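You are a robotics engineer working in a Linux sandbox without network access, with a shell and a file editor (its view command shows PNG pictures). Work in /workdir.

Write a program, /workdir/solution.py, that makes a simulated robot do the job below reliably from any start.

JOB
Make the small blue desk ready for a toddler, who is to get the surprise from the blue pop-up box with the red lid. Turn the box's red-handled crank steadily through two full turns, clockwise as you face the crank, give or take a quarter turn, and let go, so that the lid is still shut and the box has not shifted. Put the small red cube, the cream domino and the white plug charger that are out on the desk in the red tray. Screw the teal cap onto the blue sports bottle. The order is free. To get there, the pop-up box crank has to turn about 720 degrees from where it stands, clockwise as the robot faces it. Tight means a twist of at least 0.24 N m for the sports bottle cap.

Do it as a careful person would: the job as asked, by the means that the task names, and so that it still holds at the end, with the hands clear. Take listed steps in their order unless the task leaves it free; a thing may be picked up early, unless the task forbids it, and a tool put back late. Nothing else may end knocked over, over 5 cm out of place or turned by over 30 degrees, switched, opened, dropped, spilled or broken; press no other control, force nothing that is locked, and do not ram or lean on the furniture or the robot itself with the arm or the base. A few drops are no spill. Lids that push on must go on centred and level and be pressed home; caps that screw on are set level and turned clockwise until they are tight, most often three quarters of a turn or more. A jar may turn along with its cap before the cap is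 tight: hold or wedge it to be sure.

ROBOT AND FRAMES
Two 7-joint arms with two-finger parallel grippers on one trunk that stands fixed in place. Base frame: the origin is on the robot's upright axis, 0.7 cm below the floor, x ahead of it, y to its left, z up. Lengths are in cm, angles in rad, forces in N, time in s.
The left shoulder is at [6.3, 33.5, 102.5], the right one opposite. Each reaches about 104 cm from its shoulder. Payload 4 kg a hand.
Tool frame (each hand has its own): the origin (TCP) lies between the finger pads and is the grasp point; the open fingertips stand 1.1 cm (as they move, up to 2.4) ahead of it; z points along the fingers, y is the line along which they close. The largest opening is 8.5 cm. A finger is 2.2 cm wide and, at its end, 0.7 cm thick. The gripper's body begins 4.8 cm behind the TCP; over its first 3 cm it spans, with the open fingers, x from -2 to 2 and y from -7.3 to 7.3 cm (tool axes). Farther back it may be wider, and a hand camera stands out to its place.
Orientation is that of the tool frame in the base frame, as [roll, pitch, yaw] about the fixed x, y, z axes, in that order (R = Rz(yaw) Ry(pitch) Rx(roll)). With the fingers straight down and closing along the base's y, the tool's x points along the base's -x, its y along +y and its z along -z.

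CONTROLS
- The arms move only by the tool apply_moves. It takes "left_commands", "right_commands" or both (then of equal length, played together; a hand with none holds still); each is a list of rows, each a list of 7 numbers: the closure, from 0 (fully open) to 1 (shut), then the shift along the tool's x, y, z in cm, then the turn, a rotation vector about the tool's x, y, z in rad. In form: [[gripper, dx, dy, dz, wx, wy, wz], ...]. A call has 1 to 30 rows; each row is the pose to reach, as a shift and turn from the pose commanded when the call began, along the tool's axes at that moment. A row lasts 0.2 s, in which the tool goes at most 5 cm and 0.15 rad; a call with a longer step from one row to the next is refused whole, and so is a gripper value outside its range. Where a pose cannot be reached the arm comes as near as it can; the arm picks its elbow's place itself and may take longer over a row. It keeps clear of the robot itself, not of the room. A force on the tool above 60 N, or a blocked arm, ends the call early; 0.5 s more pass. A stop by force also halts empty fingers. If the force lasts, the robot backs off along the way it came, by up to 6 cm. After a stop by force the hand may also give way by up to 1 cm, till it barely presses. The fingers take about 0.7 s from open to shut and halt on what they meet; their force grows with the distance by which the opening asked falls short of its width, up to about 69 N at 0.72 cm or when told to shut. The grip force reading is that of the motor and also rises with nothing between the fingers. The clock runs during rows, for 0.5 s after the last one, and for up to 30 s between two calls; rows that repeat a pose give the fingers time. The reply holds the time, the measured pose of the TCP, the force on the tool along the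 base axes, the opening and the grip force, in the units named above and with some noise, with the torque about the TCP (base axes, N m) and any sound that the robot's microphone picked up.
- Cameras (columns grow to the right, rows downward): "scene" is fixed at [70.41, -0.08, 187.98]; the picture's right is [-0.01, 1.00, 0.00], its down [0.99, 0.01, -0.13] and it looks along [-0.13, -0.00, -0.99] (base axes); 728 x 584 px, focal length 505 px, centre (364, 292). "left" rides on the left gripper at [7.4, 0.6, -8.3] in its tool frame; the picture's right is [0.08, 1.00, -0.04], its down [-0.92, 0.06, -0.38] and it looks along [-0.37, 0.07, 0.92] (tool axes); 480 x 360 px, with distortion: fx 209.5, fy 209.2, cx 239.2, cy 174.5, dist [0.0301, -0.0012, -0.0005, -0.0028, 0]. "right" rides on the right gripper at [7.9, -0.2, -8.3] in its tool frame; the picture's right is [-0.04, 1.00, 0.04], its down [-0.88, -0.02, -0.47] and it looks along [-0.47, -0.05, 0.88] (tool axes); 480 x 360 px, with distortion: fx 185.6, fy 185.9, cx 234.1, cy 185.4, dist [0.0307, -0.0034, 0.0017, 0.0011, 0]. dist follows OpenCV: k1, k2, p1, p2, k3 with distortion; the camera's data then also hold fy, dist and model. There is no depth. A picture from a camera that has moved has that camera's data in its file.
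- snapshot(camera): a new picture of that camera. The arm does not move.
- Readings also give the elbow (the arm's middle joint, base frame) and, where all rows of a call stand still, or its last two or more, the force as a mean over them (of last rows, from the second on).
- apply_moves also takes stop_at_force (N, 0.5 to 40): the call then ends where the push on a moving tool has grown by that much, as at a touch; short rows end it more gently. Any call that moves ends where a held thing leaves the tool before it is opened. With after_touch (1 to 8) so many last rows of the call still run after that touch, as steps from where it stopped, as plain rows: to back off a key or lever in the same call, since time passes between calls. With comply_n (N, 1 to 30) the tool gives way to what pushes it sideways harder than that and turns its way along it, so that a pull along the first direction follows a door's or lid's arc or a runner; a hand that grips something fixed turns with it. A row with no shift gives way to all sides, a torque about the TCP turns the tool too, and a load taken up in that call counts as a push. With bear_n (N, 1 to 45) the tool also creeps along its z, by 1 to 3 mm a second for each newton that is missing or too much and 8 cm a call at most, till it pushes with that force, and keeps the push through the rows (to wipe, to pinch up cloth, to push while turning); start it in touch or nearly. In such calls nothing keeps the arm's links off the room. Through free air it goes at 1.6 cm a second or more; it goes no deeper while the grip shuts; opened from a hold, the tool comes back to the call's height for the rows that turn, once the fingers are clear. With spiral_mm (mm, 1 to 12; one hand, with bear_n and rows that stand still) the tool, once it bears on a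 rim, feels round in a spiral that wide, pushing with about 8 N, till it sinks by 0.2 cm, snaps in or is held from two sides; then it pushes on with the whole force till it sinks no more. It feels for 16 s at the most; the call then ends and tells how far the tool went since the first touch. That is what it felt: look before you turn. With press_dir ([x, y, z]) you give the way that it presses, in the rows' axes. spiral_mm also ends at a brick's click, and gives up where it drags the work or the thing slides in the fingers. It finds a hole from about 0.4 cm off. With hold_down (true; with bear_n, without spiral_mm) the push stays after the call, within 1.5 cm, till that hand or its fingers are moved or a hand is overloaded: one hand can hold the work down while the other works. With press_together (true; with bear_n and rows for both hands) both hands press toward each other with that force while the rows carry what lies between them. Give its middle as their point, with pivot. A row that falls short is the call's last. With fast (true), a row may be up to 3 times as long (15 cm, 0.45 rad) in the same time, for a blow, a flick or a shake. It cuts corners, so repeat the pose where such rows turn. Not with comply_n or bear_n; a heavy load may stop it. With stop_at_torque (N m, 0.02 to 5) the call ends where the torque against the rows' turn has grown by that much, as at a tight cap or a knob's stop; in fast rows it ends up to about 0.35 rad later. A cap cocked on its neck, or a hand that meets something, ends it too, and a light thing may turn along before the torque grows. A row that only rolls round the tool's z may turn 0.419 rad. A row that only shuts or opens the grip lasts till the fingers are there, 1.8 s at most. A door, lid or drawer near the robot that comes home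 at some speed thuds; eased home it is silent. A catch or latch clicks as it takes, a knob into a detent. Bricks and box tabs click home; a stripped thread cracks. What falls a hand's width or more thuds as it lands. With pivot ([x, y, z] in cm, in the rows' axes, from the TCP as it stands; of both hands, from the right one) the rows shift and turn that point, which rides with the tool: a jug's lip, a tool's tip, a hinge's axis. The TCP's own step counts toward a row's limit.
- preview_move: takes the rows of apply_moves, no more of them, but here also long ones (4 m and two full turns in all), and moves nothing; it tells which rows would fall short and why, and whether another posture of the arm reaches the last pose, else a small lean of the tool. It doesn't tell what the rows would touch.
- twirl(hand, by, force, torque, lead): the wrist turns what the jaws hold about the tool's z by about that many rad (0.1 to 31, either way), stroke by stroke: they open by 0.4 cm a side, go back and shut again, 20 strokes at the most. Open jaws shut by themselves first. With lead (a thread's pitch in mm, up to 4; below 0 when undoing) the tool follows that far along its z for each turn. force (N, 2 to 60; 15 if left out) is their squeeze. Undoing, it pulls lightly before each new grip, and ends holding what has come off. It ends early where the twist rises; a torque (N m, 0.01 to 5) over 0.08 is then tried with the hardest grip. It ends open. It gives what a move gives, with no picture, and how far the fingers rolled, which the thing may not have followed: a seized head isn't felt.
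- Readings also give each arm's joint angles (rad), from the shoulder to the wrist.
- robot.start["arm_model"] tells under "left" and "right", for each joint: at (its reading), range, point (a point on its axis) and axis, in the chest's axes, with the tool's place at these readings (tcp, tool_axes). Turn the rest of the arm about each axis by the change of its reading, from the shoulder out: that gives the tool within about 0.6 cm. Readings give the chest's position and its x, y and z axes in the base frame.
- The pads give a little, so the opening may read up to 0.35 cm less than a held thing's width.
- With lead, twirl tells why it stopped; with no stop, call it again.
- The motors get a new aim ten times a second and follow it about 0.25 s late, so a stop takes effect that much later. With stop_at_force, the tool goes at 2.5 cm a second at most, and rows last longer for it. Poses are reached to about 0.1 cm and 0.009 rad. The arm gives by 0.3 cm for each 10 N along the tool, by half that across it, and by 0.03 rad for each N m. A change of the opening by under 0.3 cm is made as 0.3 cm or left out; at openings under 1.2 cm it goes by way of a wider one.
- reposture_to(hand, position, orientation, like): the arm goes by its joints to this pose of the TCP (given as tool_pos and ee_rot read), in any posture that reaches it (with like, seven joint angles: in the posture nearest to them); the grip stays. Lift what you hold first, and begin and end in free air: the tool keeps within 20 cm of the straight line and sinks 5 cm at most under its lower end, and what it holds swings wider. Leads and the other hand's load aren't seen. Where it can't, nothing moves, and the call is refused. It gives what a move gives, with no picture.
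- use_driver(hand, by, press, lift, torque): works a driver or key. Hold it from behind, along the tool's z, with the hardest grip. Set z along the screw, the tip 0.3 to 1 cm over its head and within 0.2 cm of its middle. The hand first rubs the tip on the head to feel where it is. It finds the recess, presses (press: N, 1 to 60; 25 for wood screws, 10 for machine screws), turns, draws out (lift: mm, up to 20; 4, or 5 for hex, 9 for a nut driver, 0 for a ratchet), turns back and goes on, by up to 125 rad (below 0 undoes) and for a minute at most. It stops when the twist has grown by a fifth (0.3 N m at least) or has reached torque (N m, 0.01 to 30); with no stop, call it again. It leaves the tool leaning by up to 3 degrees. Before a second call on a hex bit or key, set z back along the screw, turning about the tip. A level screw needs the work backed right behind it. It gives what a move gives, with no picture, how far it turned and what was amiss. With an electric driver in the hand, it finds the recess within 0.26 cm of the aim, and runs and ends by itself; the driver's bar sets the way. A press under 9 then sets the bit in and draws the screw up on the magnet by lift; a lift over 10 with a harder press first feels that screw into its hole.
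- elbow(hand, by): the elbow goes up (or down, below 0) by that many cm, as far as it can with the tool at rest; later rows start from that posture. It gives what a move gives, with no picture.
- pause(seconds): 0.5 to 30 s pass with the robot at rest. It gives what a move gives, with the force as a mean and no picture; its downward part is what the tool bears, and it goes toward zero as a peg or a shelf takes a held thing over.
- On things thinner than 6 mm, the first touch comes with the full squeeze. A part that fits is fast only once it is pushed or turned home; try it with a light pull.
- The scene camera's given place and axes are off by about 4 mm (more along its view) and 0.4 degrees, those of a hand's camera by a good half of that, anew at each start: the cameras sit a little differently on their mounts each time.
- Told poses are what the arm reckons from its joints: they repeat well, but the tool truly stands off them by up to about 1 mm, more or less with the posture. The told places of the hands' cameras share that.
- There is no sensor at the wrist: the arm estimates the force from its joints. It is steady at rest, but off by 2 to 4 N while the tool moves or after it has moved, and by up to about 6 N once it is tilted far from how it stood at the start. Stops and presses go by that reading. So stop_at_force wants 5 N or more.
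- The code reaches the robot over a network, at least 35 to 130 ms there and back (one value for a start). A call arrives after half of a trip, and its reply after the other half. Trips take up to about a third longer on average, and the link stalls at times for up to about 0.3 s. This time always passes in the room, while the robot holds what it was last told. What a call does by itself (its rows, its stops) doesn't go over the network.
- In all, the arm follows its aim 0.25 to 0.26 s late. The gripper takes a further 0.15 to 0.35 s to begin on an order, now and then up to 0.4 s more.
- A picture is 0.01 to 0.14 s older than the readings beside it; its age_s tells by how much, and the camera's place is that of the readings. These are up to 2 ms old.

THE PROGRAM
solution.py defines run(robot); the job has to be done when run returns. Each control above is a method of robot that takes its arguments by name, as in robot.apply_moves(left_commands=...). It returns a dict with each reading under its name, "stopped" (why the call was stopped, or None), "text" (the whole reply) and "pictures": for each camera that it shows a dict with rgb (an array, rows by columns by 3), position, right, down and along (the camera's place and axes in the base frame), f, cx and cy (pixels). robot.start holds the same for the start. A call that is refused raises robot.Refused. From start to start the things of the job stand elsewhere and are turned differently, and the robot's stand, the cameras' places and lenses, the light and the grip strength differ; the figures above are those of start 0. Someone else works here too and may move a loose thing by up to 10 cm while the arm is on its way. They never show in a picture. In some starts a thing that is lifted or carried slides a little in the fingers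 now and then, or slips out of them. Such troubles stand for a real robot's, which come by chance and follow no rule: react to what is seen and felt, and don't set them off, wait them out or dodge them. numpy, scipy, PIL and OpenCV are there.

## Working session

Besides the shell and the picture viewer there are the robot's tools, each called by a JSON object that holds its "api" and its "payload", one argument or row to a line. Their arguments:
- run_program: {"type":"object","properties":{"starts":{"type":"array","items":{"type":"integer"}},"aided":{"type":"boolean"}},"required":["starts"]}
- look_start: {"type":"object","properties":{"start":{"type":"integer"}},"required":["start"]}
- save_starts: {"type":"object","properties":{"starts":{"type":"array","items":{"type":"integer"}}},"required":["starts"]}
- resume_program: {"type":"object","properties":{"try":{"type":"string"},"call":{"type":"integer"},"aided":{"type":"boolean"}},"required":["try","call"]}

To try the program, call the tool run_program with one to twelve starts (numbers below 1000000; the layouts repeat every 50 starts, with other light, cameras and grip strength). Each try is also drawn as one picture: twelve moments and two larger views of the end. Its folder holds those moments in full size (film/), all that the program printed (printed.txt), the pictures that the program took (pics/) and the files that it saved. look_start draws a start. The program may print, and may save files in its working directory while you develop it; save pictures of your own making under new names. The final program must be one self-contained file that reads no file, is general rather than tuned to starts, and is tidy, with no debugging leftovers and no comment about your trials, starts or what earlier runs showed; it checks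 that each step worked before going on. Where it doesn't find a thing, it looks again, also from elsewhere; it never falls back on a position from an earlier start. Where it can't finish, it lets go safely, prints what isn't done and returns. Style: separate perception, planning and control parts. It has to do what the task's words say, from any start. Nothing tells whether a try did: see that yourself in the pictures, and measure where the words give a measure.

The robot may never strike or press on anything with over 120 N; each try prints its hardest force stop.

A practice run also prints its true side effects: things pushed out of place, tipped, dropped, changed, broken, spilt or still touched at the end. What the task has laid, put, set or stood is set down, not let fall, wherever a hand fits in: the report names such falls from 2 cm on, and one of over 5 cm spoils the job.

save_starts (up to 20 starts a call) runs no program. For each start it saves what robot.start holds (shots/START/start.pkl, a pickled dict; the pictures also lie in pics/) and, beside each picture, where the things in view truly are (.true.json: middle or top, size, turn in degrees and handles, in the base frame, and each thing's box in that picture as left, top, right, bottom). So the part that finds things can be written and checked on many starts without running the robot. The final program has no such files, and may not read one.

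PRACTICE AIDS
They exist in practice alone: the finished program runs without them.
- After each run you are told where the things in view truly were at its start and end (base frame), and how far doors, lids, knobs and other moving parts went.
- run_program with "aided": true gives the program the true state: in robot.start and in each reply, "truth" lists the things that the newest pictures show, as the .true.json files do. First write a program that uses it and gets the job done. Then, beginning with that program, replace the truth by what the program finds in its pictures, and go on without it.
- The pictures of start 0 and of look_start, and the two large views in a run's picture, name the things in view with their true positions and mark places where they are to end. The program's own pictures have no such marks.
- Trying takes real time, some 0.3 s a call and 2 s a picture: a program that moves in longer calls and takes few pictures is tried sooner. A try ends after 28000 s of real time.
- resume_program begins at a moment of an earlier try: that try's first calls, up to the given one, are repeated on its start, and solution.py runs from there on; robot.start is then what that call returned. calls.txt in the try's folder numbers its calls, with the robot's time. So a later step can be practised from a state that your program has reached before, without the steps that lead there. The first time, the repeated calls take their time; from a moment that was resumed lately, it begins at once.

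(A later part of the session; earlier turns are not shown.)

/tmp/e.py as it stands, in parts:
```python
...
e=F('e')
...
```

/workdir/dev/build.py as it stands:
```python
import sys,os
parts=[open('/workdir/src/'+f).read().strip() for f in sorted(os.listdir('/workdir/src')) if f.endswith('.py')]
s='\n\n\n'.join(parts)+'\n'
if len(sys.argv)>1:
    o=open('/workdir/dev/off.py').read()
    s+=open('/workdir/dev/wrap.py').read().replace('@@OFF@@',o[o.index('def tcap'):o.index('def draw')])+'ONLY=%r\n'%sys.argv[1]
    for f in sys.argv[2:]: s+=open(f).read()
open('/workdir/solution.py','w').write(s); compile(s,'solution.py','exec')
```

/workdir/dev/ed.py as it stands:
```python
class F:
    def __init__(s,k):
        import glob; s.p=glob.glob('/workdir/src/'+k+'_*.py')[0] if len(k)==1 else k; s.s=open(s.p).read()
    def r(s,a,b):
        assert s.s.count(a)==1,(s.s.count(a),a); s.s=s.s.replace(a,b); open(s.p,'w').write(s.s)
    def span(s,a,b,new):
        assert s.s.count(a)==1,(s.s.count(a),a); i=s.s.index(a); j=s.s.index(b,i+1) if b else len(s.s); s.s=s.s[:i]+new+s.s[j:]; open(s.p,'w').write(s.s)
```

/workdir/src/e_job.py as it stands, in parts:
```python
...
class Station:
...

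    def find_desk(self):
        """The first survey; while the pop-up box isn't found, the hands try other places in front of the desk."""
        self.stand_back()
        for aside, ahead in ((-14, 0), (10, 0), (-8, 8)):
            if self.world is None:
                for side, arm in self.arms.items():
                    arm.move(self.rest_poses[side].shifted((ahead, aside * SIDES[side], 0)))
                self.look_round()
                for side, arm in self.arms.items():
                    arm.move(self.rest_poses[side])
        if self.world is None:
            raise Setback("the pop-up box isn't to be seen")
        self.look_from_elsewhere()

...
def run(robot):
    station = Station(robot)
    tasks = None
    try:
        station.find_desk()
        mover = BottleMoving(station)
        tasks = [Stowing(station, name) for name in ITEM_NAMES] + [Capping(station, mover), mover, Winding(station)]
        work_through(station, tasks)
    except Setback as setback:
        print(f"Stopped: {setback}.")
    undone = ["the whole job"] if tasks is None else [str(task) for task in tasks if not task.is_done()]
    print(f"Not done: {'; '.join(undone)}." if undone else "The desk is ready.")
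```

```bash
cd /workdir && sed -n 1,340p src/b_perception.py
```

```text
# =============================================================================
# Perception: finding the things in the pictures
# =============================================================================

CELL = 0.25
# Sizes of the small things as shares of the pop-up box's edge: first guesses for the fits.
ITEM_SHAPES = {"charger": (0.33, 0.27, 0.18), "domino": (0.36, 0.18, 0.06), "cube": (0.227, 0.227, 0.227)}
ITEM_COLOURS = {"charger": "white", "domino": "white", "cube": "red"}
PIN_LENGTH = 0.14
DESK_SHAPE = (0.665, 1.053, 1.0)


class View:
    """A picture with its camera; robot_parts are the Balls that may block its sight."""

    def __init__(self, picture, robot_parts=None):
        self.eye = np.asarray(picture["position"], float)
        self.axes = np.array([picture["right"], picture["down"], picture["along"]], float)
        self.focal = np.array([picture["f"], picture.get("fy", picture["f"])])
        self.centre = np.array([picture["cx"], picture["cy"]]) - 0.5
        self.lens = np.asarray(picture.get("dist", np.zeros(5)), float)
        self.on_hand = "dist" in picture
        self.rgb = cv2.GaussianBlur(np.asarray(picture["rgb"], np.float32), (0, 0), 0.7)
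        self.desk_outline = None
        self.clear = np.ones(self.rgb.shape[:2], np.uint8)
        self._masks, self._shades = {}, {}
        if robot_parts is not None:
            self._blank_out(robot_parts)

    def _blank_out(self, balls):
        for centre, radius in zip(*balls):
            ray = centre - self.eye
            if ray @ self.axes[2] > radius + 1:
                first = np.cross(ray, self.axes[0])
                second = np.cross(ray, first)
                rim = circle(centre, radius + 0.15, first / np.linalg.norm(first),
                             second / np.linalg.norm(second), 10)
                self.paint(self.clear, rim, 0)

    def project(self, points):
        local = (points - self.eye) @ self.axes.T
        depth = np.maximum(local[..., 2], 0.5)
        x, y = local[..., 0] / depth, local[..., 1] / depth
        k1, k2, p1, p2, k3 = self.lens
        r2 = np.minimum(x * x + y * y, 3.0)
        radial = 1 + r2 * (k1 + r2 * (k2 + r2 * k3))
        u, v = np.clip(x, -2, 2), np.clip(y, -2, 2)
        bent = np.stack([x * radial + 2 * p1 * u * v + p2 * (r2 + 2 * u * u),
                         y * radial + 2 * p2 * u * v + p1 * (r2 + 2 * v * v)], axis=-1)
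        return bent * self.focal + self.centre

    def on_level(self, pixel, z):
        """The point at height z that a pixel near the picture's middle shows."""
        ray = np.append((pixel - self.centre) / self.focal, 1) @ self.axes
        return self.eye + ray * (z - self.eye[2]) / ray[2]

    def paint(self, image, points, value=1):
        """Fill the outline of a convex body."""
        hull = cv2.convexHull(np.round(self.project(points) * 8).astype(np.int32))
        return cv2.fillConvexPoly(image, hull, value, shift=3)

    def silhouette(self, points):
        return self.paint(np.zeros_like(self.clear), points).astype(bool)

    @staticmethod
    def sample(image, pixels):
        """Values between pixels; zero outside the picture."""
        return ndimage.map_coordinates(image, [pixels[..., 1], pixels[..., 0]], np.float32, order=1)

    def sees(self, points, hiders=()):
        seen = self.sample(self.clear, self.project(points)) > 0.99
        for solid in hiders:
            seen &= ~solid.hides(points, self.eye)
        return seen

    def doubt(self, point):
        """By how many pixels the camera's mounting may shift the picture of a point."""
        place, angle = (0.04, 0.2 * DEG) if self.on_hand else (0.35, 0.35 * DEG)
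        return self.focal[0] * np.hypot(place / np.linalg.norm(point - self.eye), angle)

    @cached_property
    def _desk_pixels(self):
        region = self.silhouette(self.desk_outline) & (self.clear > 0)
        return self.rgb[region] if region.sum() > 200 else self.rgb.reshape(-1, 3)

    def shade(self, colour):
        """A picture that is high on things of that colour and drops at their outline."""
        if colour not in self._shades:
            r, g, b = cv2.split(self.rgb)
            if colour == "red":
                shade = (r - g) / (r + g + b + 15)
            elif colour == "white":
                shade = np.sqrt(np.minimum(r, g) / 160)
            elif colour == "cyan":
                shade = (np.minimum(g, b + 15) - r) / 90
            else:
                pixels = self._desk_pixels
                bluish = pixels[pixels[:, 2] >= np.minimum(pixels[:, 0] + 10, pixels[:, 2].max())]
                desk = np.median(bluish, axis=0)
                hue = (desk[1] - desk[0]) / max(desk[2] - desk[0], 1)
                shade = 4 * (np.minimum(g, b + 10) - r - hue * np.abs(b - r)) / (b + 15)
                shade = cv2.GaussianBlur(shade, (0, 0), 0.8)
            self._shades[colour] = shade
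        return self._shades[colour]

    def mask(self, colour):
        """Where the picture has that colour, from 0 to 1."""
        if colour not in self._masks:
            r, g, b = cv2.split(self.rgb)
            if colour == "red":
                mask = r > 1.7 * np.maximum(g, b) + 10
            elif colour == "blue":
                mask = (b > 1.25 * r + 8) & (b > g) & (g > r + 3) & (g > 0.3 * b)
            elif colour == "cyan":
                mask = (np.minimum(g, b) > 1.25 * r + 25) & (g > 0.66 * b) & (g > 70)
            elif colour == "white":
                dark, bright = np.percentile(self._desk_pixels.min(axis=1), (50, 99.8))
                least = self.rgb.min(axis=2)
                mask = (least > dark + max(0.45 * (bright - dark), 40)) & (least > 0.55 * self.rgb.max(axis=2))
            else:
                mask = np.clip(self.shade("teal"), 0, 1) * (b > 1.25 * r)
            self._masks[colour] = mask.astype(np.float32)
        return self._masks[colour]


def camera_offset(view, pose):
    """How far a hand's camera sits from its told place, in tool axes.

    It is read off the light sides of the two finger pads while the hand is wide open.
    """
    (inner, outer), root = (4.31, 4.85), -2.66
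    edges = []
    for side in (-1, 1):
        edges += [(side * inner, z, side, 0) for z in np.linspace(root + 0.3, 0.5, 10)]
        edges += [(side * outer, z, -side, 0) for z in np.linspace(root + 0.3, -0.8, 10)]
        edges += [(side * y, root, 0, 1) for y in np.linspace(inner + 0.1, outer - 0.1, 10)]
    points = np.array([(1.1, y, z) for y, z, _, _ in edges])
    inward = 0.08 * np.array([(0, y, z) for _, _, y, z in edges])
    best = np.zeros(3)
    for step, count in ((0.1, 8), (0.02, 5)):
        offsets = best + step * np.array(list(product(range(-count, count + 1), repeat=3)))
        light, dark = (view.sample(view.shade("white"), view.project(pose.to_base(each - offsets[:, None])))
                       for each in (points + inward, points - inward))
        best = offsets[(light - dark).sum(axis=1).argmax()]
    return best


# --- Tools: patches of colour on a level, and outline fitting -----------------

def level_grid(area, z, cell=CELL):
    """Points at height z that cover a solid's outline."""
    u, v = (np.arange(-side / 2, side / 2, cell) for side in area.size[:2])
    own = np.stack(np.meshgrid(u, v, [z - area.foot[2]], indexing="ij"), axis=-1)[:, :, 0]
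    return area.to_base(own)


def coloured(views, colour, points, hiders=()):
    """Which points have that colour in every view that sees them, and how many views do."""
    agreed, count = np.ones(points.shape[:-1], bool), np.zeros(points.shape[:-1], int)
    for view in views:
        seen = view.sees(points, hiders)
        agreed &= ~seen | (view.sample(view.mask(colour), view.project(points)) > 0.3)
        count += seen
    return agreed & (count > 0), count


def patches(mask, grid, least_area):
    """Connected patches of a mask over a level grid as (area, flat Solid), largest first."""
    cell = np.linalg.norm(grid[0, 1] - grid[0, 0])
    mask = ndimage.binary_fill_holes(ndimage.binary_closing(mask, iterations=2))
    labels, count = ndimage.label(ndimage.binary_opening(mask))
    found = []
    for label in range(1, count + 1):
        points = grid[labels == label]
        if len(points) * cell ** 2 >= least_area:
            centre, sides, angle = cv2.minAreaRect(points[:, :2].astype(np.float32))
            yaw = angle * DEG + (np.pi / 2 if sides[0] < sides[1] else 0)
            found.append((len(points) * cell ** 2,
                          Solid(at_height(centre, points[0, 2]), (max(sides), min(sides), 0), yaw)))
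    return sorted(found, key=lambda each: -each[0])


class Edges(NamedTuple):
    """Places on a model's outline, each between two of its points, and the edge found there."""
    first: np.ndarray
    second: np.ndarray
    share: np.ndarray
    normal: np.ndarray
    found: np.ndarray
    strength: np.ndarray

    def misfit(self, pixels):
        at = pixels[self.first] + self.share * (pixels[self.second] - pixels[self.first])
        return ((at - self.found) * self.normal).sum(axis=1)


def find_edges(view, shade, points, pixels, reach, hiders, others):
    """Search across the outline of a convex body for where the shade drops."""
    hull = cv2.convexHull(pixels.astype(np.float32), returnPoints=False).ravel()
    sides = pixels[np.roll(hull, -1)] - pixels[hull]
    lengths = np.linalg.norm(sides, axis=1) + 1e-9
    ends = np.cumsum(lengths)
    along = np.arange(0.5, ends[-1], max(1.5, ends[-1] / 240))
    side = np.searchsorted(ends, along)
    first, second = hull[side], np.roll(hull, -1)[side]
    share = (1 - (ends[side] - along) / lengths[side])[:, None]
    normal = sides[side][:, ::-1] * (1, -1) / lengths[side][:, None]
    at = pixels[first] + share * sides[side]
    usable = view.sees(points[first] + share * (points[second] - points[first]), hiders)
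    for other in others:
        usable &= np.array([cv2.pointPolygonTest(other, tuple(p), True) < -1.5 for p in at.tolist()], bool)
    steps = np.arange(-reach - 2.5, reach + 2.6, 0.25)
    lines = at[:, None] + steps[:, None] * normal[:, None]
    drop = -ndimage.gaussian_filter1d(view.sample(shade, lines), 2.5, axis=1, order=1, mode="nearest") * 4
    drop *= ndimage.minimum_filter1d(view.sample(view.clear, lines), 17, axis=1) > 0.99
    peaks = (drop == ndimage.maximum_filter1d(drop, 5, axis=1)) & (np.abs(steps) <= reach)
    best = np.argmax(drop * peaks * (1 - 0.5 * (steps / reach) ** 2), axis=1)
    rows = np.arange(len(best))
    edges = Edges(first, second, share, normal, lines[rows, best], (drop * peaks)[rows, best])
    return Edges(*(each[usable] for each in edges))


def fit_outline(views, colour, model, guess, spread, reach, hiders=()):
    """Fit a model of convex parts to the outlines that the views show.

    model maps the parameters to one array of points for each part; spread tells
    how far each may lie from its guess; reach is the first search width in cm.
    Each view may shift as far as its mounting is in doubt. Returns the
    parameters, the share of the visible outline that lies on an edge, and the shifts.
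    """
    guess, count = np.asarray(guess, float), len(guess)
    middle = model(guess)[0].mean(axis=0)
    scale = np.r_[spread, np.repeat([view.doubt(middle) for view in views], 2)]
    unknown, support = np.zeros(len(scale)), 0.0

    def outlines(values):
        parts = model(guess + (values * scale)[:count])
        shifts = (values * scale)[count:].reshape(-1, 2)
        return [(view, points, view.project(points) + shift)
                for view, shift in zip(views, shifts) for points in parts]

    for shrink in (1, 1, 0.5, 0.25, 0, 0):
        shown, edges, slack = outlines(unknown), [], []
        for view, points, pixels in shown:
            width = max(2.5, shrink * reach * view.focal[0] / np.linalg.norm(middle - view.eye))
            others = [cv2.convexHull(each.astype(np.float32)) for owner, _, each in shown
                      if owner is view and each is not pixels]
            edges.append(find_edges(view, view.shade(colour), points, pixels, width, hiders, others))
            slack.append(np.full(len(edges[-1].first), 0.3 * width))
        strength, slack = np.concatenate([each.strength for each in edges]), np.concatenate(slack)
        if (strength > 0.03).sum() < 8:
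            return guess, 0.0, np.zeros((len(views), 2))

        def misfit(values):
            return np.concatenate([each.misfit(pixels) for each, (_, _, pixels) in zip(edges, outlines(values))])

        error = misfit(unknown)
        slope = np.stack([(misfit(unknown + 0.01 * unit) - error) / 0.01 for unit in np.eye(len(scale))], axis=1)
        step = np.zeros(len(scale))
        for _ in range(5):
            weight = 0.5 * np.clip(strength / 0.1 - 0.2, 0, 1) / (1 + ((error + slope @ step) / slack) ** 2)
            step = -np.linalg.solve(slope.T * weight @ slope + np.eye(len(scale)), slope.T * weight @ error + unknown)
        unknown = unknown + step
        support = np.mean((np.abs(error + slope @ step) < 1.5) & (strength > 0.04))
    return guess + (unknown * scale)[:count], float(support), (unknown * scale)[count:].reshape(-1, 2)


# --- The pop-up box and the desk ---------------------------------------------

def rough_desk_middle(scene):
    """About where the desk stands, from the blue in the scene picture."""
    blue = ndimage.binary_opening(scene.mask("blue") > 0, iterations=3)
    if not blue.any():
        return scene.on_level(scene.centre, 72.0)
    return scene.on_level(np.argwhere(blue).mean(axis=0)[::-1], 72.0)


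def fit_box(views, box, spread, reach):
    """The box with its lid and handle fitted to the views, the fit's support and the views' shifts."""
    def make(v):
        return PopUpBox(v[:3], *v[3:])

    values, support, shifts = fit_outline(
        views, "red", lambda v: [make(v).lid.corners(), make(v).handle_corners()],
        [*box.lid_top, box.edge, box.yaw, box.crank], spread, reach)
    return make(values), support, shifts


def find_crank(views, box):
    """The crank's angle, or None if its handle isn't to be seen."""
    angles, scores = np.arange(-180, 180, 4) * DEG, []
    for angle in angles:
        turned = replace(box, crank=angle)
        points = np.vstack([turned.handle + (turned.handle_corners() - turned.handle) * k for k in (0.4, 0.9)])
        scores.append(np.mean([view.sees(points, [box.body.grown(0.3)])
                               * (view.sample(view.mask("red"), view.project(points)) - 0.4)
                               * np.clip(view.sample(view.shade("red"), view.project(points)), 0.25, 0.5)
                               for view in views]))
    return angles[np.argmax(scores)] if max(scores) > 0.03 else None


def wide_red_patches(views):
    """The widest red patches on which the views agree, each at the height where it is widest."""
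    area = Solid(np.array([65.0, rough_desk_middle(views[0])[1], 0.0]), (70, 100, 0))
    grid = np.array([level_grid(area, z, 0.6) for z in np.arange(68.0, 104.0, 0.75)])
    red, count = coloured(views, "red", grid)
    room = np.array([ndimage.distance_transform_edt(ndimage.binary_fill_holes(level), 0.6)
                     for level in red & (count > 1)])
    room = ndimage.uniform_filter(room, 3)
    while room.max() > 2:
        middle = grid[np.unravel_index(room.argmax(), room.shape)]
        near = level_grid(Solid(middle, (22, 22, 0)), middle[2])
        yield patches(coloured(views, "red", near)[0], near, 1)[0][1]
        room[np.linalg.norm((grid - middle)[..., :2], axis=-1) < 10] = 0


def find_box(views):
    """The box, known by its square red lid and its handle; it also brings the views into line."""
    fits = []
    for lid in islice(wide_red_patches(views), 3):
        box = PopUpBox(lid.foot, max(lid.size[1] / PopUpBox.LID_WIDTH, 11.5), wrap(4 * lid.yaw) / 4)
        box = fit_box(views, box, (1, 1, 1.5, 0.7, 0.1, 0.01), 1.5)[0]
        box.crank = find_crank(views, box)
        if box.crank is not None:
            fits.append(fit_box(views, box, (1, 1, 1.5, 0.7, 0.1, 0.2), 0.6))
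    box, support, shifts = max(fits, key=lambda each: each[1], default=(None, 0, ()))
    if support < 0.55:
        return None
    for view, shift in zip(views, shifts):
        view.centre = view.centre + shift
    return box


def find_desk(views, box):
    """The blue top on which the box stands: where a top of the desk's proportions covers most blue."""
    level, cell = box.body.foot[2], 0.5
    size = np.multiply(DESK_SHAPE, level)
    best = (-1.0,)
    for yaw in box.yaw + np.arange(-12, 13, 2) * DEG:
        grid = level_grid(Solid(box.body.foot, (*2 * size[:2], 0), yaw), level, cell)
```

```bash
cd /workdir && sed -n 340,670p src/b_perception.py
```

```text
        grid = level_grid(Solid(box.body.foot, (*2 * size[:2], 0), yaw), level, cell)
        votes = [view.sample(view.mask("blue"), view.project(grid)) for view in views]
        blue = (np.sum(votes, axis=0) / np.maximum(np.sum([view.sees(grid) for view in views], axis=0), 2)) ** 2
        cover = ndimage.uniform_filter(blue, (size[:2] / cell).astype(int), mode="constant")
        if cover.max() > best[0]:
            best = (cover.max(), grid[cover > 0.995 * cover.max()].mean(axis=0), yaw)
    return Solid(at_height(best[1], 0), tuple(size), best[2])


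# --- The bottle and its cap --------------------------------------------------

def fit_bottle(views, bottle, spread, reach, hiders=()):
    """The bottle fitted to the views, or None; spread is for its foot and its height."""
    def make(v):
        return Bottle(v[:3] + UP * v[3], v[3])

    def model(v):
        neck, body = make(v).neck, make(v).body
        return [neck.corners(), np.vstack([body.corners(), circle(neck.foot, 0.53 * neck.size[0])])]

    values, support, _ = fit_outline(views, "cyan", model, [*bottle.foot, bottle.height], spread, reach, hiders)
    return make(values) if support > 0.45 else None


def find_bottle(views, world):
    """The bottle where it stands on the desk, or None; a height that is known already is kept.

    From above its cap may hide it, so the views from the hands are also asked alone.
    """
    edge, hiders = world.box.edge, [world.box.body.grown(0.5)]
    grid = level_grid(world.desk, world.level, 0.5)
    height, doubt = (1.9 * edge, 1.5) if world.bottle is None else (world.bottle.height, 0.001)
    for asked in (views, [view for view in views if view.on_hand]):
        cyan = np.ones(grid.shape[:2], bool)
        for share in (0.85, 1.1, 1.35):
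            agreed, count = coloured(asked, "cyan", grid + UP * share * edge, hiders)
            cyan &= agreed & (count > 1)
        for _, patch in patches(cyan, grid, 5)[:2]:
            guess = Bottle(patch.foot + UP * height, height)
            bottle = fit_bottle(asked, guess, (2, 2, 0.001, doubt), 1.8, hiders)
            if bottle is not None:
                return bottle
    return None


def fit_neck(views, bottle, hiders):
    """The bottle with its mouth measured in close views, or None."""
    def neck(v):
        return Bottle(v[:3], v[3]).neck

    def model(v):
        shoulder_ring = circle(neck(v).foot, 0.54 * neck(v).size[0])
        return [neck(v).corners(), np.vstack([Bottle(v[:3], v[3]).body.corners(), shoulder_ring])]

    values, support, _ = fit_outline(views, "cyan", model, [*bottle.mouth, bottle.height],
                                     (0.6, 0.6, 0.6, 0.3), 1.0, hiders)
    return Bottle(values[:3], values[2] - bottle.foot[2]) if support > 0.45 else None


def is_mouth_bare(views, bottle):
    """Whether the top of the neck is about as light as the bottle's body; the cap is much darker."""
    rings = [circle(middle, 0.3 * bottle.neck.size[0]) for middle in (bottle.mouth - UP * 0.8, bottle.body.middle)]
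    shares = []
    for view in views:
        if view.on_hand and view.sees(np.vstack(rings)).mean() > 0.9:
            top, body = (view.sample(view.rgb[..., 1], view.project(ring)) for ring in rings)
            shares.append(np.median(top) / (np.percentile(body, 75) + 1))
    if not shares:
        return np.median(views[0].sample(views[0].rgb[..., 1], views[0].project(rings[0]))) > 100
    return np.mean(shares) > 0.62


def fit_cap(views, cap, spread, reach, hiders=()):
    """The cap fitted to the views, or None; spread is for its foot, width and yaw."""
    def make(v):
        return Cap(v[:3], *v[3:])

    values, support, _ = fit_outline(views, "teal", lambda v: [make(v).wall.corners(), make(v).spout_corners()],
                                     [*cap.foot, cap.width, cap.yaw], spread, reach, hiders)
    return make(values) if support > 0.4 else None


def spout_direction(views, cap):
    """The yaw at which the spout's outline lies best on edges in the pictures."""
    yaws = np.arange(0, 360, 5) * DEG
    scores = np.zeros(len(yaws))
    for view in views:
        green = np.log(view.rgb[..., 1] + 10)
        slopes = [ndimage.gaussian_filter(green, 0.8, order=order) for order in ((0, 1), (1, 0))]
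        for index, yaw in enumerate(yaws):
            hull = cv2.convexHull(view.project(replace(cap, yaw=yaw).spout_corners()).astype(np.float32))[:, 0]
            for a, b in zip(hull, np.roll(hull, -1, axis=0)):
                normal = (b - a)[::-1] * (1, -1)
                lines = (np.linspace(a, b, 12)
                         + np.arange(-1.5, 1.6, 0.75)[:, None, None] * normal / (np.linalg.norm(normal) + 1e-6))
                across = sum(view.sample(slope, lines) * part for slope, part in zip(slopes, normal))
                scores[index] += np.abs((across * view.sample(view.clear, lines)).mean(axis=1)).max()
    return yaws[scores.argmax()]


def tall_things(world):
    things = [world.box, world.bottle, world.cap if world.is_capped else None]
    return [solid.grown(0.4) for thing in things if thing is not None for solid in thing.solids()]


def find_cap(views, world):
    """The cap where it stands on the desk, or None; it is the greenest wide patch."""
    width = Cap.WIDTH_PER_BOTTLE * world.bottle.height if world.bottle else 0.5 * world.box.edge
    grid, hiders = level_grid(world.desk.grown(1), world.level + 0.3 * width), tall_things(world)
    teal = np.min([np.where(view.sees(grid, hiders), view.sample(view.mask("teal"), view.project(grid)), np.inf)
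                   for view in views], axis=0)
    teal[np.isinf(teal) | (world.desk.flat_distance(grid) > 2)] = 0
    teal = ndimage.grey_opening(ndimage.grey_closing(teal, 5), int(0.4 * width / CELL))
    for size, patch in patches(teal > max(0.55 * teal.max(), 0.08), grid, 0.25 * width ** 2):
        if size < 2 * width ** 2:
            cap = Cap(at_height(patch.foot, world.level), width, 0.0)
            for reach in (1.0, 0.4):
                cap = cap and fit_cap(views, replace(cap, yaw=spout_direction(views, cap)),
                                      (1, 1, 0.1, 0.1, 0.05), reach, hiders)
            if cap is not None:
                return cap
    return None


# --- The tray and the small things -------------------------------------------

def fit_tray(views, world, outer, reach, size_spread):
    def make(v):
        return Solid(at_height(v, world.level), tuple(v[3:]), v[2])

    def model(v):
        rim = make(v)
        rounded = [circle((u * (v[3] / 2 - 1.2), w * (v[4] / 2 - 1.2), z), radius, count=12)
                   for u, w in product((-1, 1), (-1, 1))
                   for z, radius in ((0.3, 0.8), (v[5] - 0.2, 1.2))]
        return [rim.to_base(np.vstack(rounded))]

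    values, support, _ = fit_outline(views, "red", model, [*outer.foot[:2], outer.yaw, *outer.size],
                                     (1.5, 1.5, 0.15, 2 * size_spread, size_spread, 0.1), reach, tall_things(world))
    return Tray(make(values)) if support > 0.55 else None


def find_tray(views, world):
    grid = level_grid(world.desk.grown(7), world.level + 1.5)
    red = coloured(views, "red", grid, tall_things(world))[0]
    for _, patch in patches(red, grid, 50)[:1]:
        length = 1.35 * world.box.edge
        return fit_tray(views, world, replace(patch, size=(length, 0.555 * length, 0.14 * length)), 1.5, 0.5)
    return None


def overlap(views, colour, body, hiders):
    """How well the picture of a block covers just the pixels of that colour around it."""
    both = either = 0
    for view in views:
        if view.sees(body.skin(), hiders).mean() > 0.6:
            mask = view.mask(colour) > 0
            inside, near = (view.silhouette(each.corners()) & (view.clear > 0) for each in (body, body.grown(0.8)))
            both += (mask & inside).sum()
            either += ((mask & near) | inside).sum()
    return both / max(either, 1)


def fit_block(views, colour, body, hiders, size_spread):
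    """The block fitted to the views and how good the fit is, from 0 to 1."""
    def make(v):
        return Solid(at_height(v, body.foot[2]), tuple(np.multiply(body.size, v[3])), v[2])

    values, support, _ = fit_outline(views, colour, lambda v: [make(v).rounded_corners(0.15 * min(body.size))],
                                     [*body.foot[:2], body.yaw, 1.0], (1, 1, 0.4, size_spread), 0.7, hiders)
    return make(values), support * overlap(views, colour, make(values), hiders)


def pin_evidence(views, body, pins):
    """How much brighter the desk is where a plug's two pins would be than between and beside them."""
    length, width, height = body.size
    evidence = []
    for view in views:
        own = [[(length / 2 + out * pins, across * width, height / 2) for out in (0.5, 0.65, 0.8)]
               for across in np.linspace(-0.6, 0.6, 25)]
        line = view.sample(view.shade("white"), view.project(body.to_base(own))).mean(axis=1)
        evidence.append(min(line[3:12].max(), line[13:22].max()) - max(line[9:16].min(), min(line[0], line[-1])))
    return max(evidence)


def fit_item(views, world, name, patch):
    """A small thing of that name fitted to a patch, on whichever face it lies, with a score."""
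    length, width, height = np.multiply(ITEM_SHAPES[name], world.box.edge)
    faces = [((length, width, height), 1.0)]
    if name != "cube":
        faces += [((length, height, width), 0.9), ((width, height, length), 0.85)]
    colour, hiders, fits = ITEM_COLOURS[name], tall_things(world), []
    for size, likelihood in faces:
        for turn in np.arange(0, 90 if name == "cube" else 180, 30) * DEG:
            body, score = fit_block(views, colour, Solid(patch.foot, size, patch.yaw + turn), hiders, 0.03)
            if name == "charger" and size[0] == length:
                pins = PIN_LENGTH * world.box.edge
                for each in (body, replace(body, yaw=body.yaw + np.pi)):
                    bonus = np.clip(pin_evidence(views, each, pins), 0, 0.3)
                    fits.append((likelihood * score * (1 + bonus), Item(name, each, pins)))
            else:
                fits.append((likelihood * score, Item(name, body)))
        if max(score for score, _ in fits) > 0.75:
            break
    return max(fits, key=lambda each: each[0])


def find_items(views, world, area):
    """The small things within an area of the desk, by their colours."""
    fits = []
    for colour in ("white", "red"):
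        grid = level_grid(area, world.level + (1.4 if colour == "red" else 0.7))
        mask = coloured(views, colour, grid, tall_things(world) + [each.grown(0.3) for each in world.clutter[:1]])[0]
        if colour == "red" and world.tray is not None:
            mask &= coloured(views, colour, grid, tall_things(world) + [world.tray.outer.grown(0.35)])[0]
        # At the desk's edge a thing may run into a floor of its own colour.
        found, inner = (patches(mask & (world.desk.flat_distance(grid) < out), grid, 2.0)[:8] for out in (1.5, -1.5))
        found += [each for each in inner if all(apart(each[1].foot, other.foot) > 0.5 for _, other in found)]
        for size, patch in found:
            if size > 60 or world.desk.flat_distance(patch.foot) > 0:
                continue
            in_tray = world.tray is not None and world.tray.inner.flat_distance(patch.foot) < 0
            patch.foot[2] = world.level + Tray.FLOOR * in_tray
            fits += [fit_item(views, world, name, patch) for name in ITEM_NAMES if ITEM_COLOURS[name] == colour]
    items = {}
    for score, item in sorted(fits, key=lambda each: -each[0]):
        if score > 0.3 and item.name not in items and not any(map(item.shares_place_with, items.values())):
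            items[item.name] = item
    return items


def red_lightness(view, tray):
    """How light the red in a view is; all other colours count as the tray's floor."""
    lightness, is_red = np.log(view.rgb[..., 0] + 10), view.mask("red") > 0
    floor = lightness[is_red & view.silhouette(tray.inner.corners())]
    return np.where(is_red, lightness, np.median(floor) if floor.size else 0)


def find_cube_in_tray(views, world):
    """Red on red, the cube shows as a light square with shade all round it."""
    edge, inner = ITEM_SHAPES["cube"][0] * world.box.edge, world.tray.inner
    tops = level_grid(inner.grown(-0.45 * edge), inner.foot[2] + edge).reshape(-1, 1, 1, 3)
    reds = [red_lightness(view, world.tray) for view in views]
    best = (0.1, None)
    for yaw in np.arange(0, 90, 10) * DEG:
        outwards = np.array([heading(yaw + quarter * np.pi / 2) for quarter in range(4)])[:, None]
        rims = tops + edge * (outwards / 2 + np.linspace(-0.35, 0.35, 5)[:, None] * np.roll(outwards, 1, axis=0))
        contrast = weight = 0.0
        for view, red in zip(views, reds):
            inside, outside = (view.sample(red, view.project(rims + by * outwards)) for by in (-0.35, 0.35))
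            seen = view.sees(rims, tall_things(world)) * view.focal[0] / np.linalg.norm(view.eye - inner.foot)
            contrast = contrast + (seen * np.clip(inside - outside, -0.3, 0.3)).sum(axis=2)
            weight = weight + seen.sum(axis=2)
        scores = (contrast / (weight + 1)).min(axis=1)
        if scores.max() > best[0]:
            best = (scores.max(), Item("cube", Solid(tops[scores.argmax(), 0, 0] - UP * edge, (edge,) * 3, yaw)))
    return best[1]


def follow_item(views, world, item):
    """The item measured anew where it is expected, or None if it isn't there."""
    body, score = fit_block(views, ITEM_COLOURS[item.name], item.body, tall_things(world), 0.03)
    return replace(item, body=body) if score > 0.3 else None


def find_router(views, world):
    """The large white thing on the desk and the room that its aerials take at its back."""
    grid = level_grid(world.desk, world.level + 2.5, 0.5)
    for _, patch in patches(coloured(views, "white", grid, tall_things(world))[0], grid, 70)[:1]:
        body = Solid(at_height(patch.foot, world.level), (*patch.size[:2], 0.33 * world.box.edge), patch.yaw)
        own = world.desk.to_own(body.corners())
        back = world.desk.to_base((own[:, 0].max() + 1, own[:, 1].mean(), world.level))
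        return [body, Solid(back, (4, np.ptp(own[:, 1]), 1.45 * world.box.edge), world.desk.yaw)]
    return []


def enter_items(views, world, names):
    """Enter the named small things; the cube is looked for in the tray only if it may have got there."""
    items, cube = find_items(views, world, world.desk.grown(2)), world.items.get("cube")
    if "cube" not in items and cube and world.tray and ("cube" in world.missing or world.tray.holds(cube)):
        items["cube"] = find_cube_in_tray(views, world)
    others = [item for name, item in world.items.items() if name not in names]
    for name, item in items.items():
        if name in names and item and not any(map(item.shares_place_with, others)):
            world.enter(name, item)


def find_things(views, world, names):
    """Enter the named things where the views show them; one that they don't show keeps its place."""
    for view in views:
        view.desk_outline = world.outline()
    bottle = find_bottle(views, world) if "bottle" in names else None
    if bottle is not None:
        world.enter("bottle", bottle)
        if not is_mouth_bare(views, bottle):
            cap = Cap.fitting(bottle)
            world.enter("cap", replace(cap, yaw=spout_direction(views, cap)))
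        elif world.is_capped:
            world.cap, world.missing = None, world.missing | {"cap"}
    if "cap" in names and not world.is_capped:
        world.enter("cap", find_cap(views, world))
    if not world.clutter:
        world.clutter = find_router(views, world)
    if "tray" in names:
        world.enter("tray", find_tray(views, world))
    if names.intersection(ITEM_NAMES):
        enter_items(views, world, names)


def survey(views, known):
    """What is known, brought up to date by views from all round, the scene's first; None until the box is found."""
    box = find_box(views)
    if known is None and box is None:
        return None
    world = replace(known, box=box or known.box, clutter=[]) if known else World(find_desk(views, box), box)
    find_things(views, world, LOOSE_THINGS)
    return world


def has_slid(before, after, solid):
    """Whether a thing that was gripped as solid has moved in the fingers between two views of that hand."""
    inside = before.silhouette(solid.grown(-0.25).corners()) & (before.clear > 0)
    details = [ndimage.gaussian_laplace(np.log(view.rgb[..., 1] + 10), 2.5)[inside] for view in (before, after)]
    return np.corrcoef(*details)[0, 1] < 0.4
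```

```bash
cd /workdir && cat src/a_geometry.py
```

```text
"""Make the small blue desk ready for a toddler.

The cube, the domino and the charger go into the tray, the cap is screwed onto
the bottle, and the crank of the pop-up box is turned twice.

The file has five parts: geometry, perception, planning, control and the job.
Lengths are in cm and angles in rad, in the robot's base frame.
"""
from contextlib import ExitStack, contextmanager, suppress
from dataclasses import dataclass, field, replace
from functools import cached_property, lru_cache
from itertools import islice, product
from typing import NamedTuple, Optional

import cv2
import numpy as np
from scipy import ndimage
from scipy.sparse.csgraph import dijkstra
from scipy.spatial.distance import cdist
from scipy.spatial.transform import Rotation

# =============================================================================
# Geometry: poses, solids and the things on the desk
# =============================================================================

DEG = np.pi / 180
UP = np.array([0.0, 0.0, 1.0])
ITEM_NAMES = ("domino", "charger", "cube")
LOOSE_THINGS = frozenset({"tray", "bottle", "cap", *ITEM_NAMES})


def heading(angle):
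    return np.array([np.cos(angle), np.sin(angle), 0.0])


def bearing(vector):
    return float(np.arctan2(vector[1], vector[0]))


def wrap(angle):
    return (angle + np.pi) % (2 * np.pi) - np.pi


def turn_about(axis, angle):
    return Rotation.from_rotvec(np.asarray(axis, float) * angle).as_matrix()


def yaw_matrix(angle):
    c, s = np.cos(angle), np.sin(angle)
    return np.array([[c, -s, 0.0], [s, c, 0.0], [0.0, 0.0, 1.0]])


def apart(a, b):
    """Distance between two points as seen from above."""
    return float(np.hypot(a[0] - b[0], a[1] - b[1]))


def at_height(point, z):
    return np.array([point[0], point[1], z], float)


def circle(centre, radius, first=(1, 0, 0), second=(0, 1, 0), count=40):
    angles = np.linspace(0, 2 * np.pi, count, endpoint=False)[:, None]
    return centre + radius * (np.cos(angles) * first + np.sin(angles) * second)


class Pose(NamedTuple):
    """The place of a TCP and the tool's axes as columns."""
    p: np.ndarray
    axes: np.ndarray

    def shifted(self, by):
        return Pose(self.p + by, self.axes)

    def raised(self, by):
        return self.shifted(UP * by)

    def swung(self, centre, angle):
        """This pose, turned about the upright line through centre."""
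        turn = yaw_matrix(angle)
        return Pose(centre + turn @ (self.p - centre), turn @ self.axes)

    def to_base(self, points):
        return points @ self.axes.T + self.p

    def to_tool(self, points):
        return (points - self.p) @ self.axes

    def turn_to(self, other):
        return Rotation.from_matrix(self.axes.T @ other.axes).as_rotvec()

    @property
    def azimuth(self):
        return wrap(bearing(self.axes[:, 1]) + np.pi / 2)

    @property
    def tilt(self):
        return float(np.arccos(np.clip(-self.axes[2, 2], -1, 1)))


def hand_axes(azimuth, tilt, lean=0.0):
    """Fingers tilted from straight down toward azimuth, the camera on that side."""
    return (yaw_matrix(azimuth) @ turn_about((1, 0, 0), lean)
            @ turn_about((0, 1, 0), -tilt) @ np.diag([1.0, -1.0, -1.0]))


def interpolate(poses, step, turn):
    """The way along poses in bounded steps, without its first pose."""
    way = []
    for a, b in zip(poses, poses[1:]):
        shift, spin = b.p - a.p, a.turn_to(b)
        count = int(np.ceil(max(np.linalg.norm(shift) / step, np.linalg.norm(spin) / turn, 1)))
        shares = np.arange(1, count + 1)[:, None] / count
        turns = Rotation.from_rotvec(shares * spin).as_matrix()
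        way += [Pose(a.p + share * shift, a.axes @ t) for share, t in zip(shares, turns)]
    return way


class Balls(NamedTuple):
    """A body as a set of spheres."""
    centres: np.ndarray
    radii: np.ndarray

    def distance(self, points):
        return (cdist(points, self.centres) - self.radii).min(axis=1)

    def joined(self, other):
        return Balls(np.vstack([self.centres, other.centres]), np.r_[self.radii, other.radii])


BOX_CORNERS = np.array(list(product((-0.5, 0.5), (-0.5, 0.5), (0.0, 1.0))))


@dataclass(eq=False)
class Solid:
    """An upright block or cylinder; foot is the middle of its underside."""
    foot: np.ndarray
    size: tuple
    yaw: float = 0.0
    is_round: bool = False

    @property
    def top(self):
        return self.foot + UP * self.size[2]

    @property
    def middle(self):
        return self.foot + UP * self.size[2] / 2

    def to_base(self, points):
        return np.asarray(points, float) @ yaw_matrix(self.yaw).T + self.foot

    def to_own(self, points):
        return (points - self.foot) @ yaw_matrix(self.yaw)

    def corners(self):
        if self.is_round:
            return np.vstack([circle(end, self.size[0] / 2) for end in (self.foot, self.top)])
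        return self.to_base(BOX_CORNERS * self.size)

    def rounded_corners(self, radius):
        """The corners of a block whose edges are rounded."""
        bulges = np.array([way / np.linalg.norm(way) for way in product((0, 1), repeat=3) if any(way)])
        signs = np.array(list(product((-1, 1), repeat=3)))[:, None]
        own = signs * (np.array(self.size) / 2 + radius * (bulges - 1))
        return self.to_base(own.reshape(-1, 3) + UP * self.size[2] / 2)

    def grown(self, by):
        return Solid(self.foot - UP * by, tuple(np.add(self.size, 2 * by)), self.yaw, self.is_round)

    def flat_distance(self, points):
        """Signed distance to the outline as seen from above."""
        own = self.to_own(points)[..., :2]
        if self.is_round:
            return np.linalg.norm(own, axis=-1) - self.size[0] / 2
        out = np.abs(own) - np.array(self.size[:2]) / 2
        return np.linalg.norm(np.maximum(out, 0), axis=-1) + np.minimum(out.max(axis=-1), 0)

    def distance(self, points):
        side = self.flat_distance(points)
        high = np.abs(points[..., 2] - self.middle[2]) - self.size[2] / 2
        outside = np.hypot(np.maximum(side, 0), np.maximum(high, 0))
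        return outside + np.minimum(np.maximum(side, high), 0)

    def hides(self, points, eye):
        """Which of the points lie behind this solid as seen from eye."""
        block = replace(self, yaw=bearing(eye - self.foot)) if self.is_round else self
        start = block.to_own(points) - UP * self.size[2] / 2
        way = block.to_own(eye) - UP * self.size[2] / 2 - start + 1e-9
        a, b = ((side * np.array(self.size) - start) / way for side in (-0.5, 0.5))
        enter, leave = np.minimum(a, b).max(axis=-1), np.maximum(a, b).min(axis=-1)
        return np.maximum(enter, 0) < np.minimum(leave, 1)

    def skin(self):
        """Points spread over the surface."""
        if self.is_round:
            return self.corners()[::2]
        steps = np.linspace(-0.5, 0.5, 5)
        return self.to_base(np.array(list(product(steps, steps, (0.0, 1.0)))) * self.size)


@dataclass(eq=False)
class Item:
    """A small thing for the tray; a plug's pins stand out along its body's x."""
    name: str
    body: Solid
    pins: float = 0.0

    @property
    def whole(self):
        length, width, height = self.body.size
        return Solid(self.body.to_base((self.pins / 2, 0, 0)),
                     (length + self.pins, width, height), self.body.yaw)

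    def aligned_with(self, other):
        """The same item, with its yaw counted as near to the other's as its shape allows."""
        folds = 1 if self.pins else 4 if self.name == "cube" else 2
        between = self.body.yaw - other.body.yaw
        return self.turned(wrap(folds * between) / folds - between)

    def shares_place_with(self, other):
        return apart(self.body.foot, other.body.foot) < 1.8

    def turned(self, angle):
        return replace(self, body=replace(self.body, yaw=self.body.yaw + angle))

    def lying_as(self, whole):
        return replace(self, body=Solid(whole.to_base((-self.pins / 2, 0, 0)), self.body.size, whole.yaw))


@dataclass(eq=False)
class Tray:
    outer: Solid
    WALL = 0.45
    FLOOR = 0.4

    @property
    def inner(self):
        length, width, height = self.outer.size
        return Solid(self.outer.foot + UP * self.FLOOR,
                     (length - 2 * self.WALL, width - 2 * self.WALL, height - self.FLOOR),
                     self.outer.yaw)

    def solids(self):
        length, width, height = self.outer.size
        walls = []
        for side in (-0.5, 0.5):
            walls += [((side * (length - self.WALL), 0, 0), (self.WALL, width, height)),
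                      ((0, side * (width - self.WALL), 0), (length, self.WALL, height))]
        return [Solid(self.outer.to_base(at), size, self.outer.yaw) for at, size in walls]

    def holds(self, item):
        return self.inner.flat_distance(item.body.foot) < -0.5


@dataclass(eq=False)
class PopUpBox:
    """A cubic toy whose x runs along the crank's shaft, away from the crank.

    Its parts are given as shares of its edge. The crank's angle counts
    clockwise from upright, as one faces the crank.
    """
    lid_top: np.ndarray
    edge: float
    yaw: float
    crank: float = 0.0
    HEIGHT, LID_WIDTH, LID_THICKNESS = 1.04, 1.03, 0.03
    SHAFT_HEIGHT, THROW = 0.54, 0.27
    HANDLE_OUT, HANDLE_LENGTH, HANDLE_RADIUS = 0.25, 0.23, 0.06

    @property
    def body(self):
        width, height = self.LID_WIDTH * self.edge, self.HEIGHT * self.edge
        return Solid(self.lid_top - UP * height, (width, width, height), self.yaw)

    def part(self, foot, size):
        return Solid(self.body.to_base(np.multiply(foot, self.edge)),
                     tuple(np.multiply(size, self.edge)), self.yaw)

    @property
    def lid(self):
        return self.part((0, 0, self.HEIGHT - self.LID_THICKNESS),
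                         (self.LID_WIDTH, self.LID_WIDTH, self.LID_THICKNESS))

    @property
    def latch(self):
        return self.part((0, 0.57, 0.99), (0.23, 0.14, 0.06))

    @property
    def hub(self):
        """The middle of the circle on which the handle's middle runs."""
        return self.part((-0.5 - self.HANDLE_OUT, 0, self.SHAFT_HEIGHT), (0, 0, 0)).foot

    @property
    def handle(self):
        return self.hub + turn_about(heading(self.yaw), self.crank) @ UP * self.THROW * self.edge

    def handle_corners(self):
        half = heading(self.yaw) * self.HANDLE_LENGTH * self.edge / 2
        return np.vstack([circle(self.handle + end, self.HANDLE_RADIUS * self.edge,
                                 heading(self.yaw + np.pi / 2), UP, 20) for end in (half, -half)])

    def solids(self):
        size = tuple(np.multiply((0.38, 0.13, 0.13), self.edge))
        foot = self.handle + (heading(self.yaw) * 0.07 - UP * 0.065) * self.edge
        return [self.body, self.latch, Solid(foot, size, self.yaw)]


@dataclass(eq=False)
class Bottle:
    """An upright bottle; its parts are given as shares of its height."""
    mouth: np.ndarray
    height: float
    NECK_WIDTH, BODY_WIDTH, BOOT_WIDTH = 0.208, 0.28, 0.31
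    BOOT_TOP, BODY_TOP, NECK_FOOT = 0.32, 0.84, 0.9

    @property
    def foot(self):
        return self.mouth - UP * self.height

    def part(self, width, low, high):
        return Solid(self.foot + UP * low * self.height,
                     tuple(np.multiply((width, width, high - low), self.height)), is_round=True)

    @property
    def neck(self):
        return self.part(self.NECK_WIDTH, self.NECK_FOOT, 1.0)

    @property
    def body(self):
        return self.part(self.BODY_WIDTH, self.BOOT_TOP, self.BODY_TOP)

    def solids(self):
        return [self.part(self.BOOT_WIDTH, 0.0, self.BOOT_TOP),
                self.part(self.BODY_WIDTH, self.BOOT_TOP, self.NECK_FOOT), self.neck]

    def standing_at(self, place):
        return Bottle(at_height(place, self.mouth[2]), self.height)


@dataclass(eq=False)
class Cap:
    """A round cap whose spout points along its x; parts as shares of its width."""
    foot: np.ndarray
    width: float
    yaw: float
    WALL_HEIGHT, FULL_HEIGHT, SPOUT_REACH, SPOUT_WIDTH = 0.42, 0.815, 0.59, 0.25
    SEAT_DEPTH = 0.245
    WIDTH_PER_BOTTLE = 0.2555

    @property
    def wall(self):
        return Solid(self.foot, tuple(np.multiply((1, 1, self.WALL_HEIGHT), self.width)),
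                     self.yaw, True)

    @property
    def spout(self):
        length = self.SPOUT_REACH + 0.2
        foot = np.multiply((self.SPOUT_REACH - length / 2, 0, self.WALL_HEIGHT), self.width)
        size = np.multiply((length, self.SPOUT_WIDTH, self.FULL_HEIGHT - self.WALL_HEIGHT), self.width)
        return Solid(self.wall.to_base(foot), tuple(size), self.yaw)

    def spout_corners(self):
        """The spout is a bar that slants up from the middle of the cap."""
        side_view = ((-0.17, 0.56), (-0.12, 0.43), (0.05, 0.43), (self.SPOUT_REACH, 0.63), (0.52, self.FULL_HEIGHT))
        own = [(x, y * self.SPOUT_WIDTH, z) for x, z in side_view for y in (-0.5, 0.5)]
        return self.wall.to_base(np.multiply(own, self.width))

    def solids(self):
        """The room that the cap takes whichever way its spout points."""
        size = np.multiply((2 * self.SPOUT_REACH, 2 * self.SPOUT_REACH, self.FULL_HEIGHT), self.width)
        return [Solid(self.foot, tuple(size), is_round=True)]

    @classmethod
    def fitting(cls, bottle):
        return cls(bottle.mouth, cls.WIDTH_PER_BOTTLE * bottle.height, 0.0).seated_on(bottle)

    def seated_on(self, bottle):
        return replace(self, foot=bottle.mouth - UP * self.SEAT_DEPTH * self.width)


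@dataclass(eq=False)
class World:
    """The desk, with each thing where it was last known to be; one that was never found is None or left out.

    The missing things are those that have to be found, or found again, before a hand goes for them.
    """
    desk: Solid
    box: PopUpBox
    tray: Optional[Tray] = None
    bottle: Optional[Bottle] = None
    cap: Optional[Cap] = None
    items: dict = field(default_factory=dict)
    clutter: list = field(default_factory=list)
    missing: frozenset = LOOSE_THINGS

    @property
    def level(self):
        return self.desk.top[2]

    @property
    def is_capped(self):
        return self.cap is not None and self.cap.foot[2] > self.level + 10

    def enter(self, name, thing):
        """Note where a thing was seen, if it was."""
        if thing is not None:
            self.missing -= {name}
            if name in ITEM_NAMES:
                self.items[name] = thing
            else:
                setattr(self, name, thing)

    def raise_level(self, by):
        """Correct the desk's height, and with it that of the small things on it."""
        self.desk = replace(self.desk, size=tuple(self.desk.size + UP * by))
        for solid in [item.body for item in self.items.values()] + [self.tray.outer]:
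            solid.foot = solid.foot + UP * by
        if self.bottle is not None:
            self.bottle.height -= by

    def stand_bottle(self, bottle):
        self.bottle = bottle
        if self.is_capped:
            self.cap = self.cap.seated_on(bottle)

    def outline(self):
        """Points round the edge of the desk's top."""
        return Solid(self.desk.top, (*self.desk.size[:2], 0), self.desk.yaw).skin()

    def room(self):
        """The wall behind the desk and the screen that hangs out from it."""
        depth, width, height = self.desk.size
        wall = self.desk.to_base((depth / 2 + 12, 0, 0))
        screen = self.desk.to_base((0.42 * depth + 10, 0, height + 0.93 * depth))
        return [Solid(foot, (20, 3 * width, 200), self.desk.yaw) for foot in (wall, screen)]

    def obstacles(self, *but):
        """Everything on and over the desk except the things named; the box gets a wider berth."""
        solids = self.room() + self.clutter
        for name in ("box", "tray", "bottle", "cap"):
            thing = getattr(self, name)
            if thing is not None and name not in but:
                solids += [each.grown(0.6 * (name == "box")) for each in thing.solids()]
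        return solids + [item.whole for name, item in self.items.items() if name not in but]
```

```bash
cd /workdir && sed -i 's/def find_desk(self):/def first_survey(self):/; s/station.find_desk()/station.first_survey()/' src/e_job.py && python3 - <<'E'
exec(open('/workdir/dev/ed.py').read()); e=F('e')
e.r('"""The first survey; while the pop-up box isn\'t found, the hands try other places in front of the desk."""','"""Find the desk and its things; while the box isn\'t found, the hands try other places to look from."""')
E
python3 dev/build.py dhucw && python3 -c "import ast;ast.parse(open('solution.py').read())" && wc -l solution.py
```

```text
2839 solution.py
```

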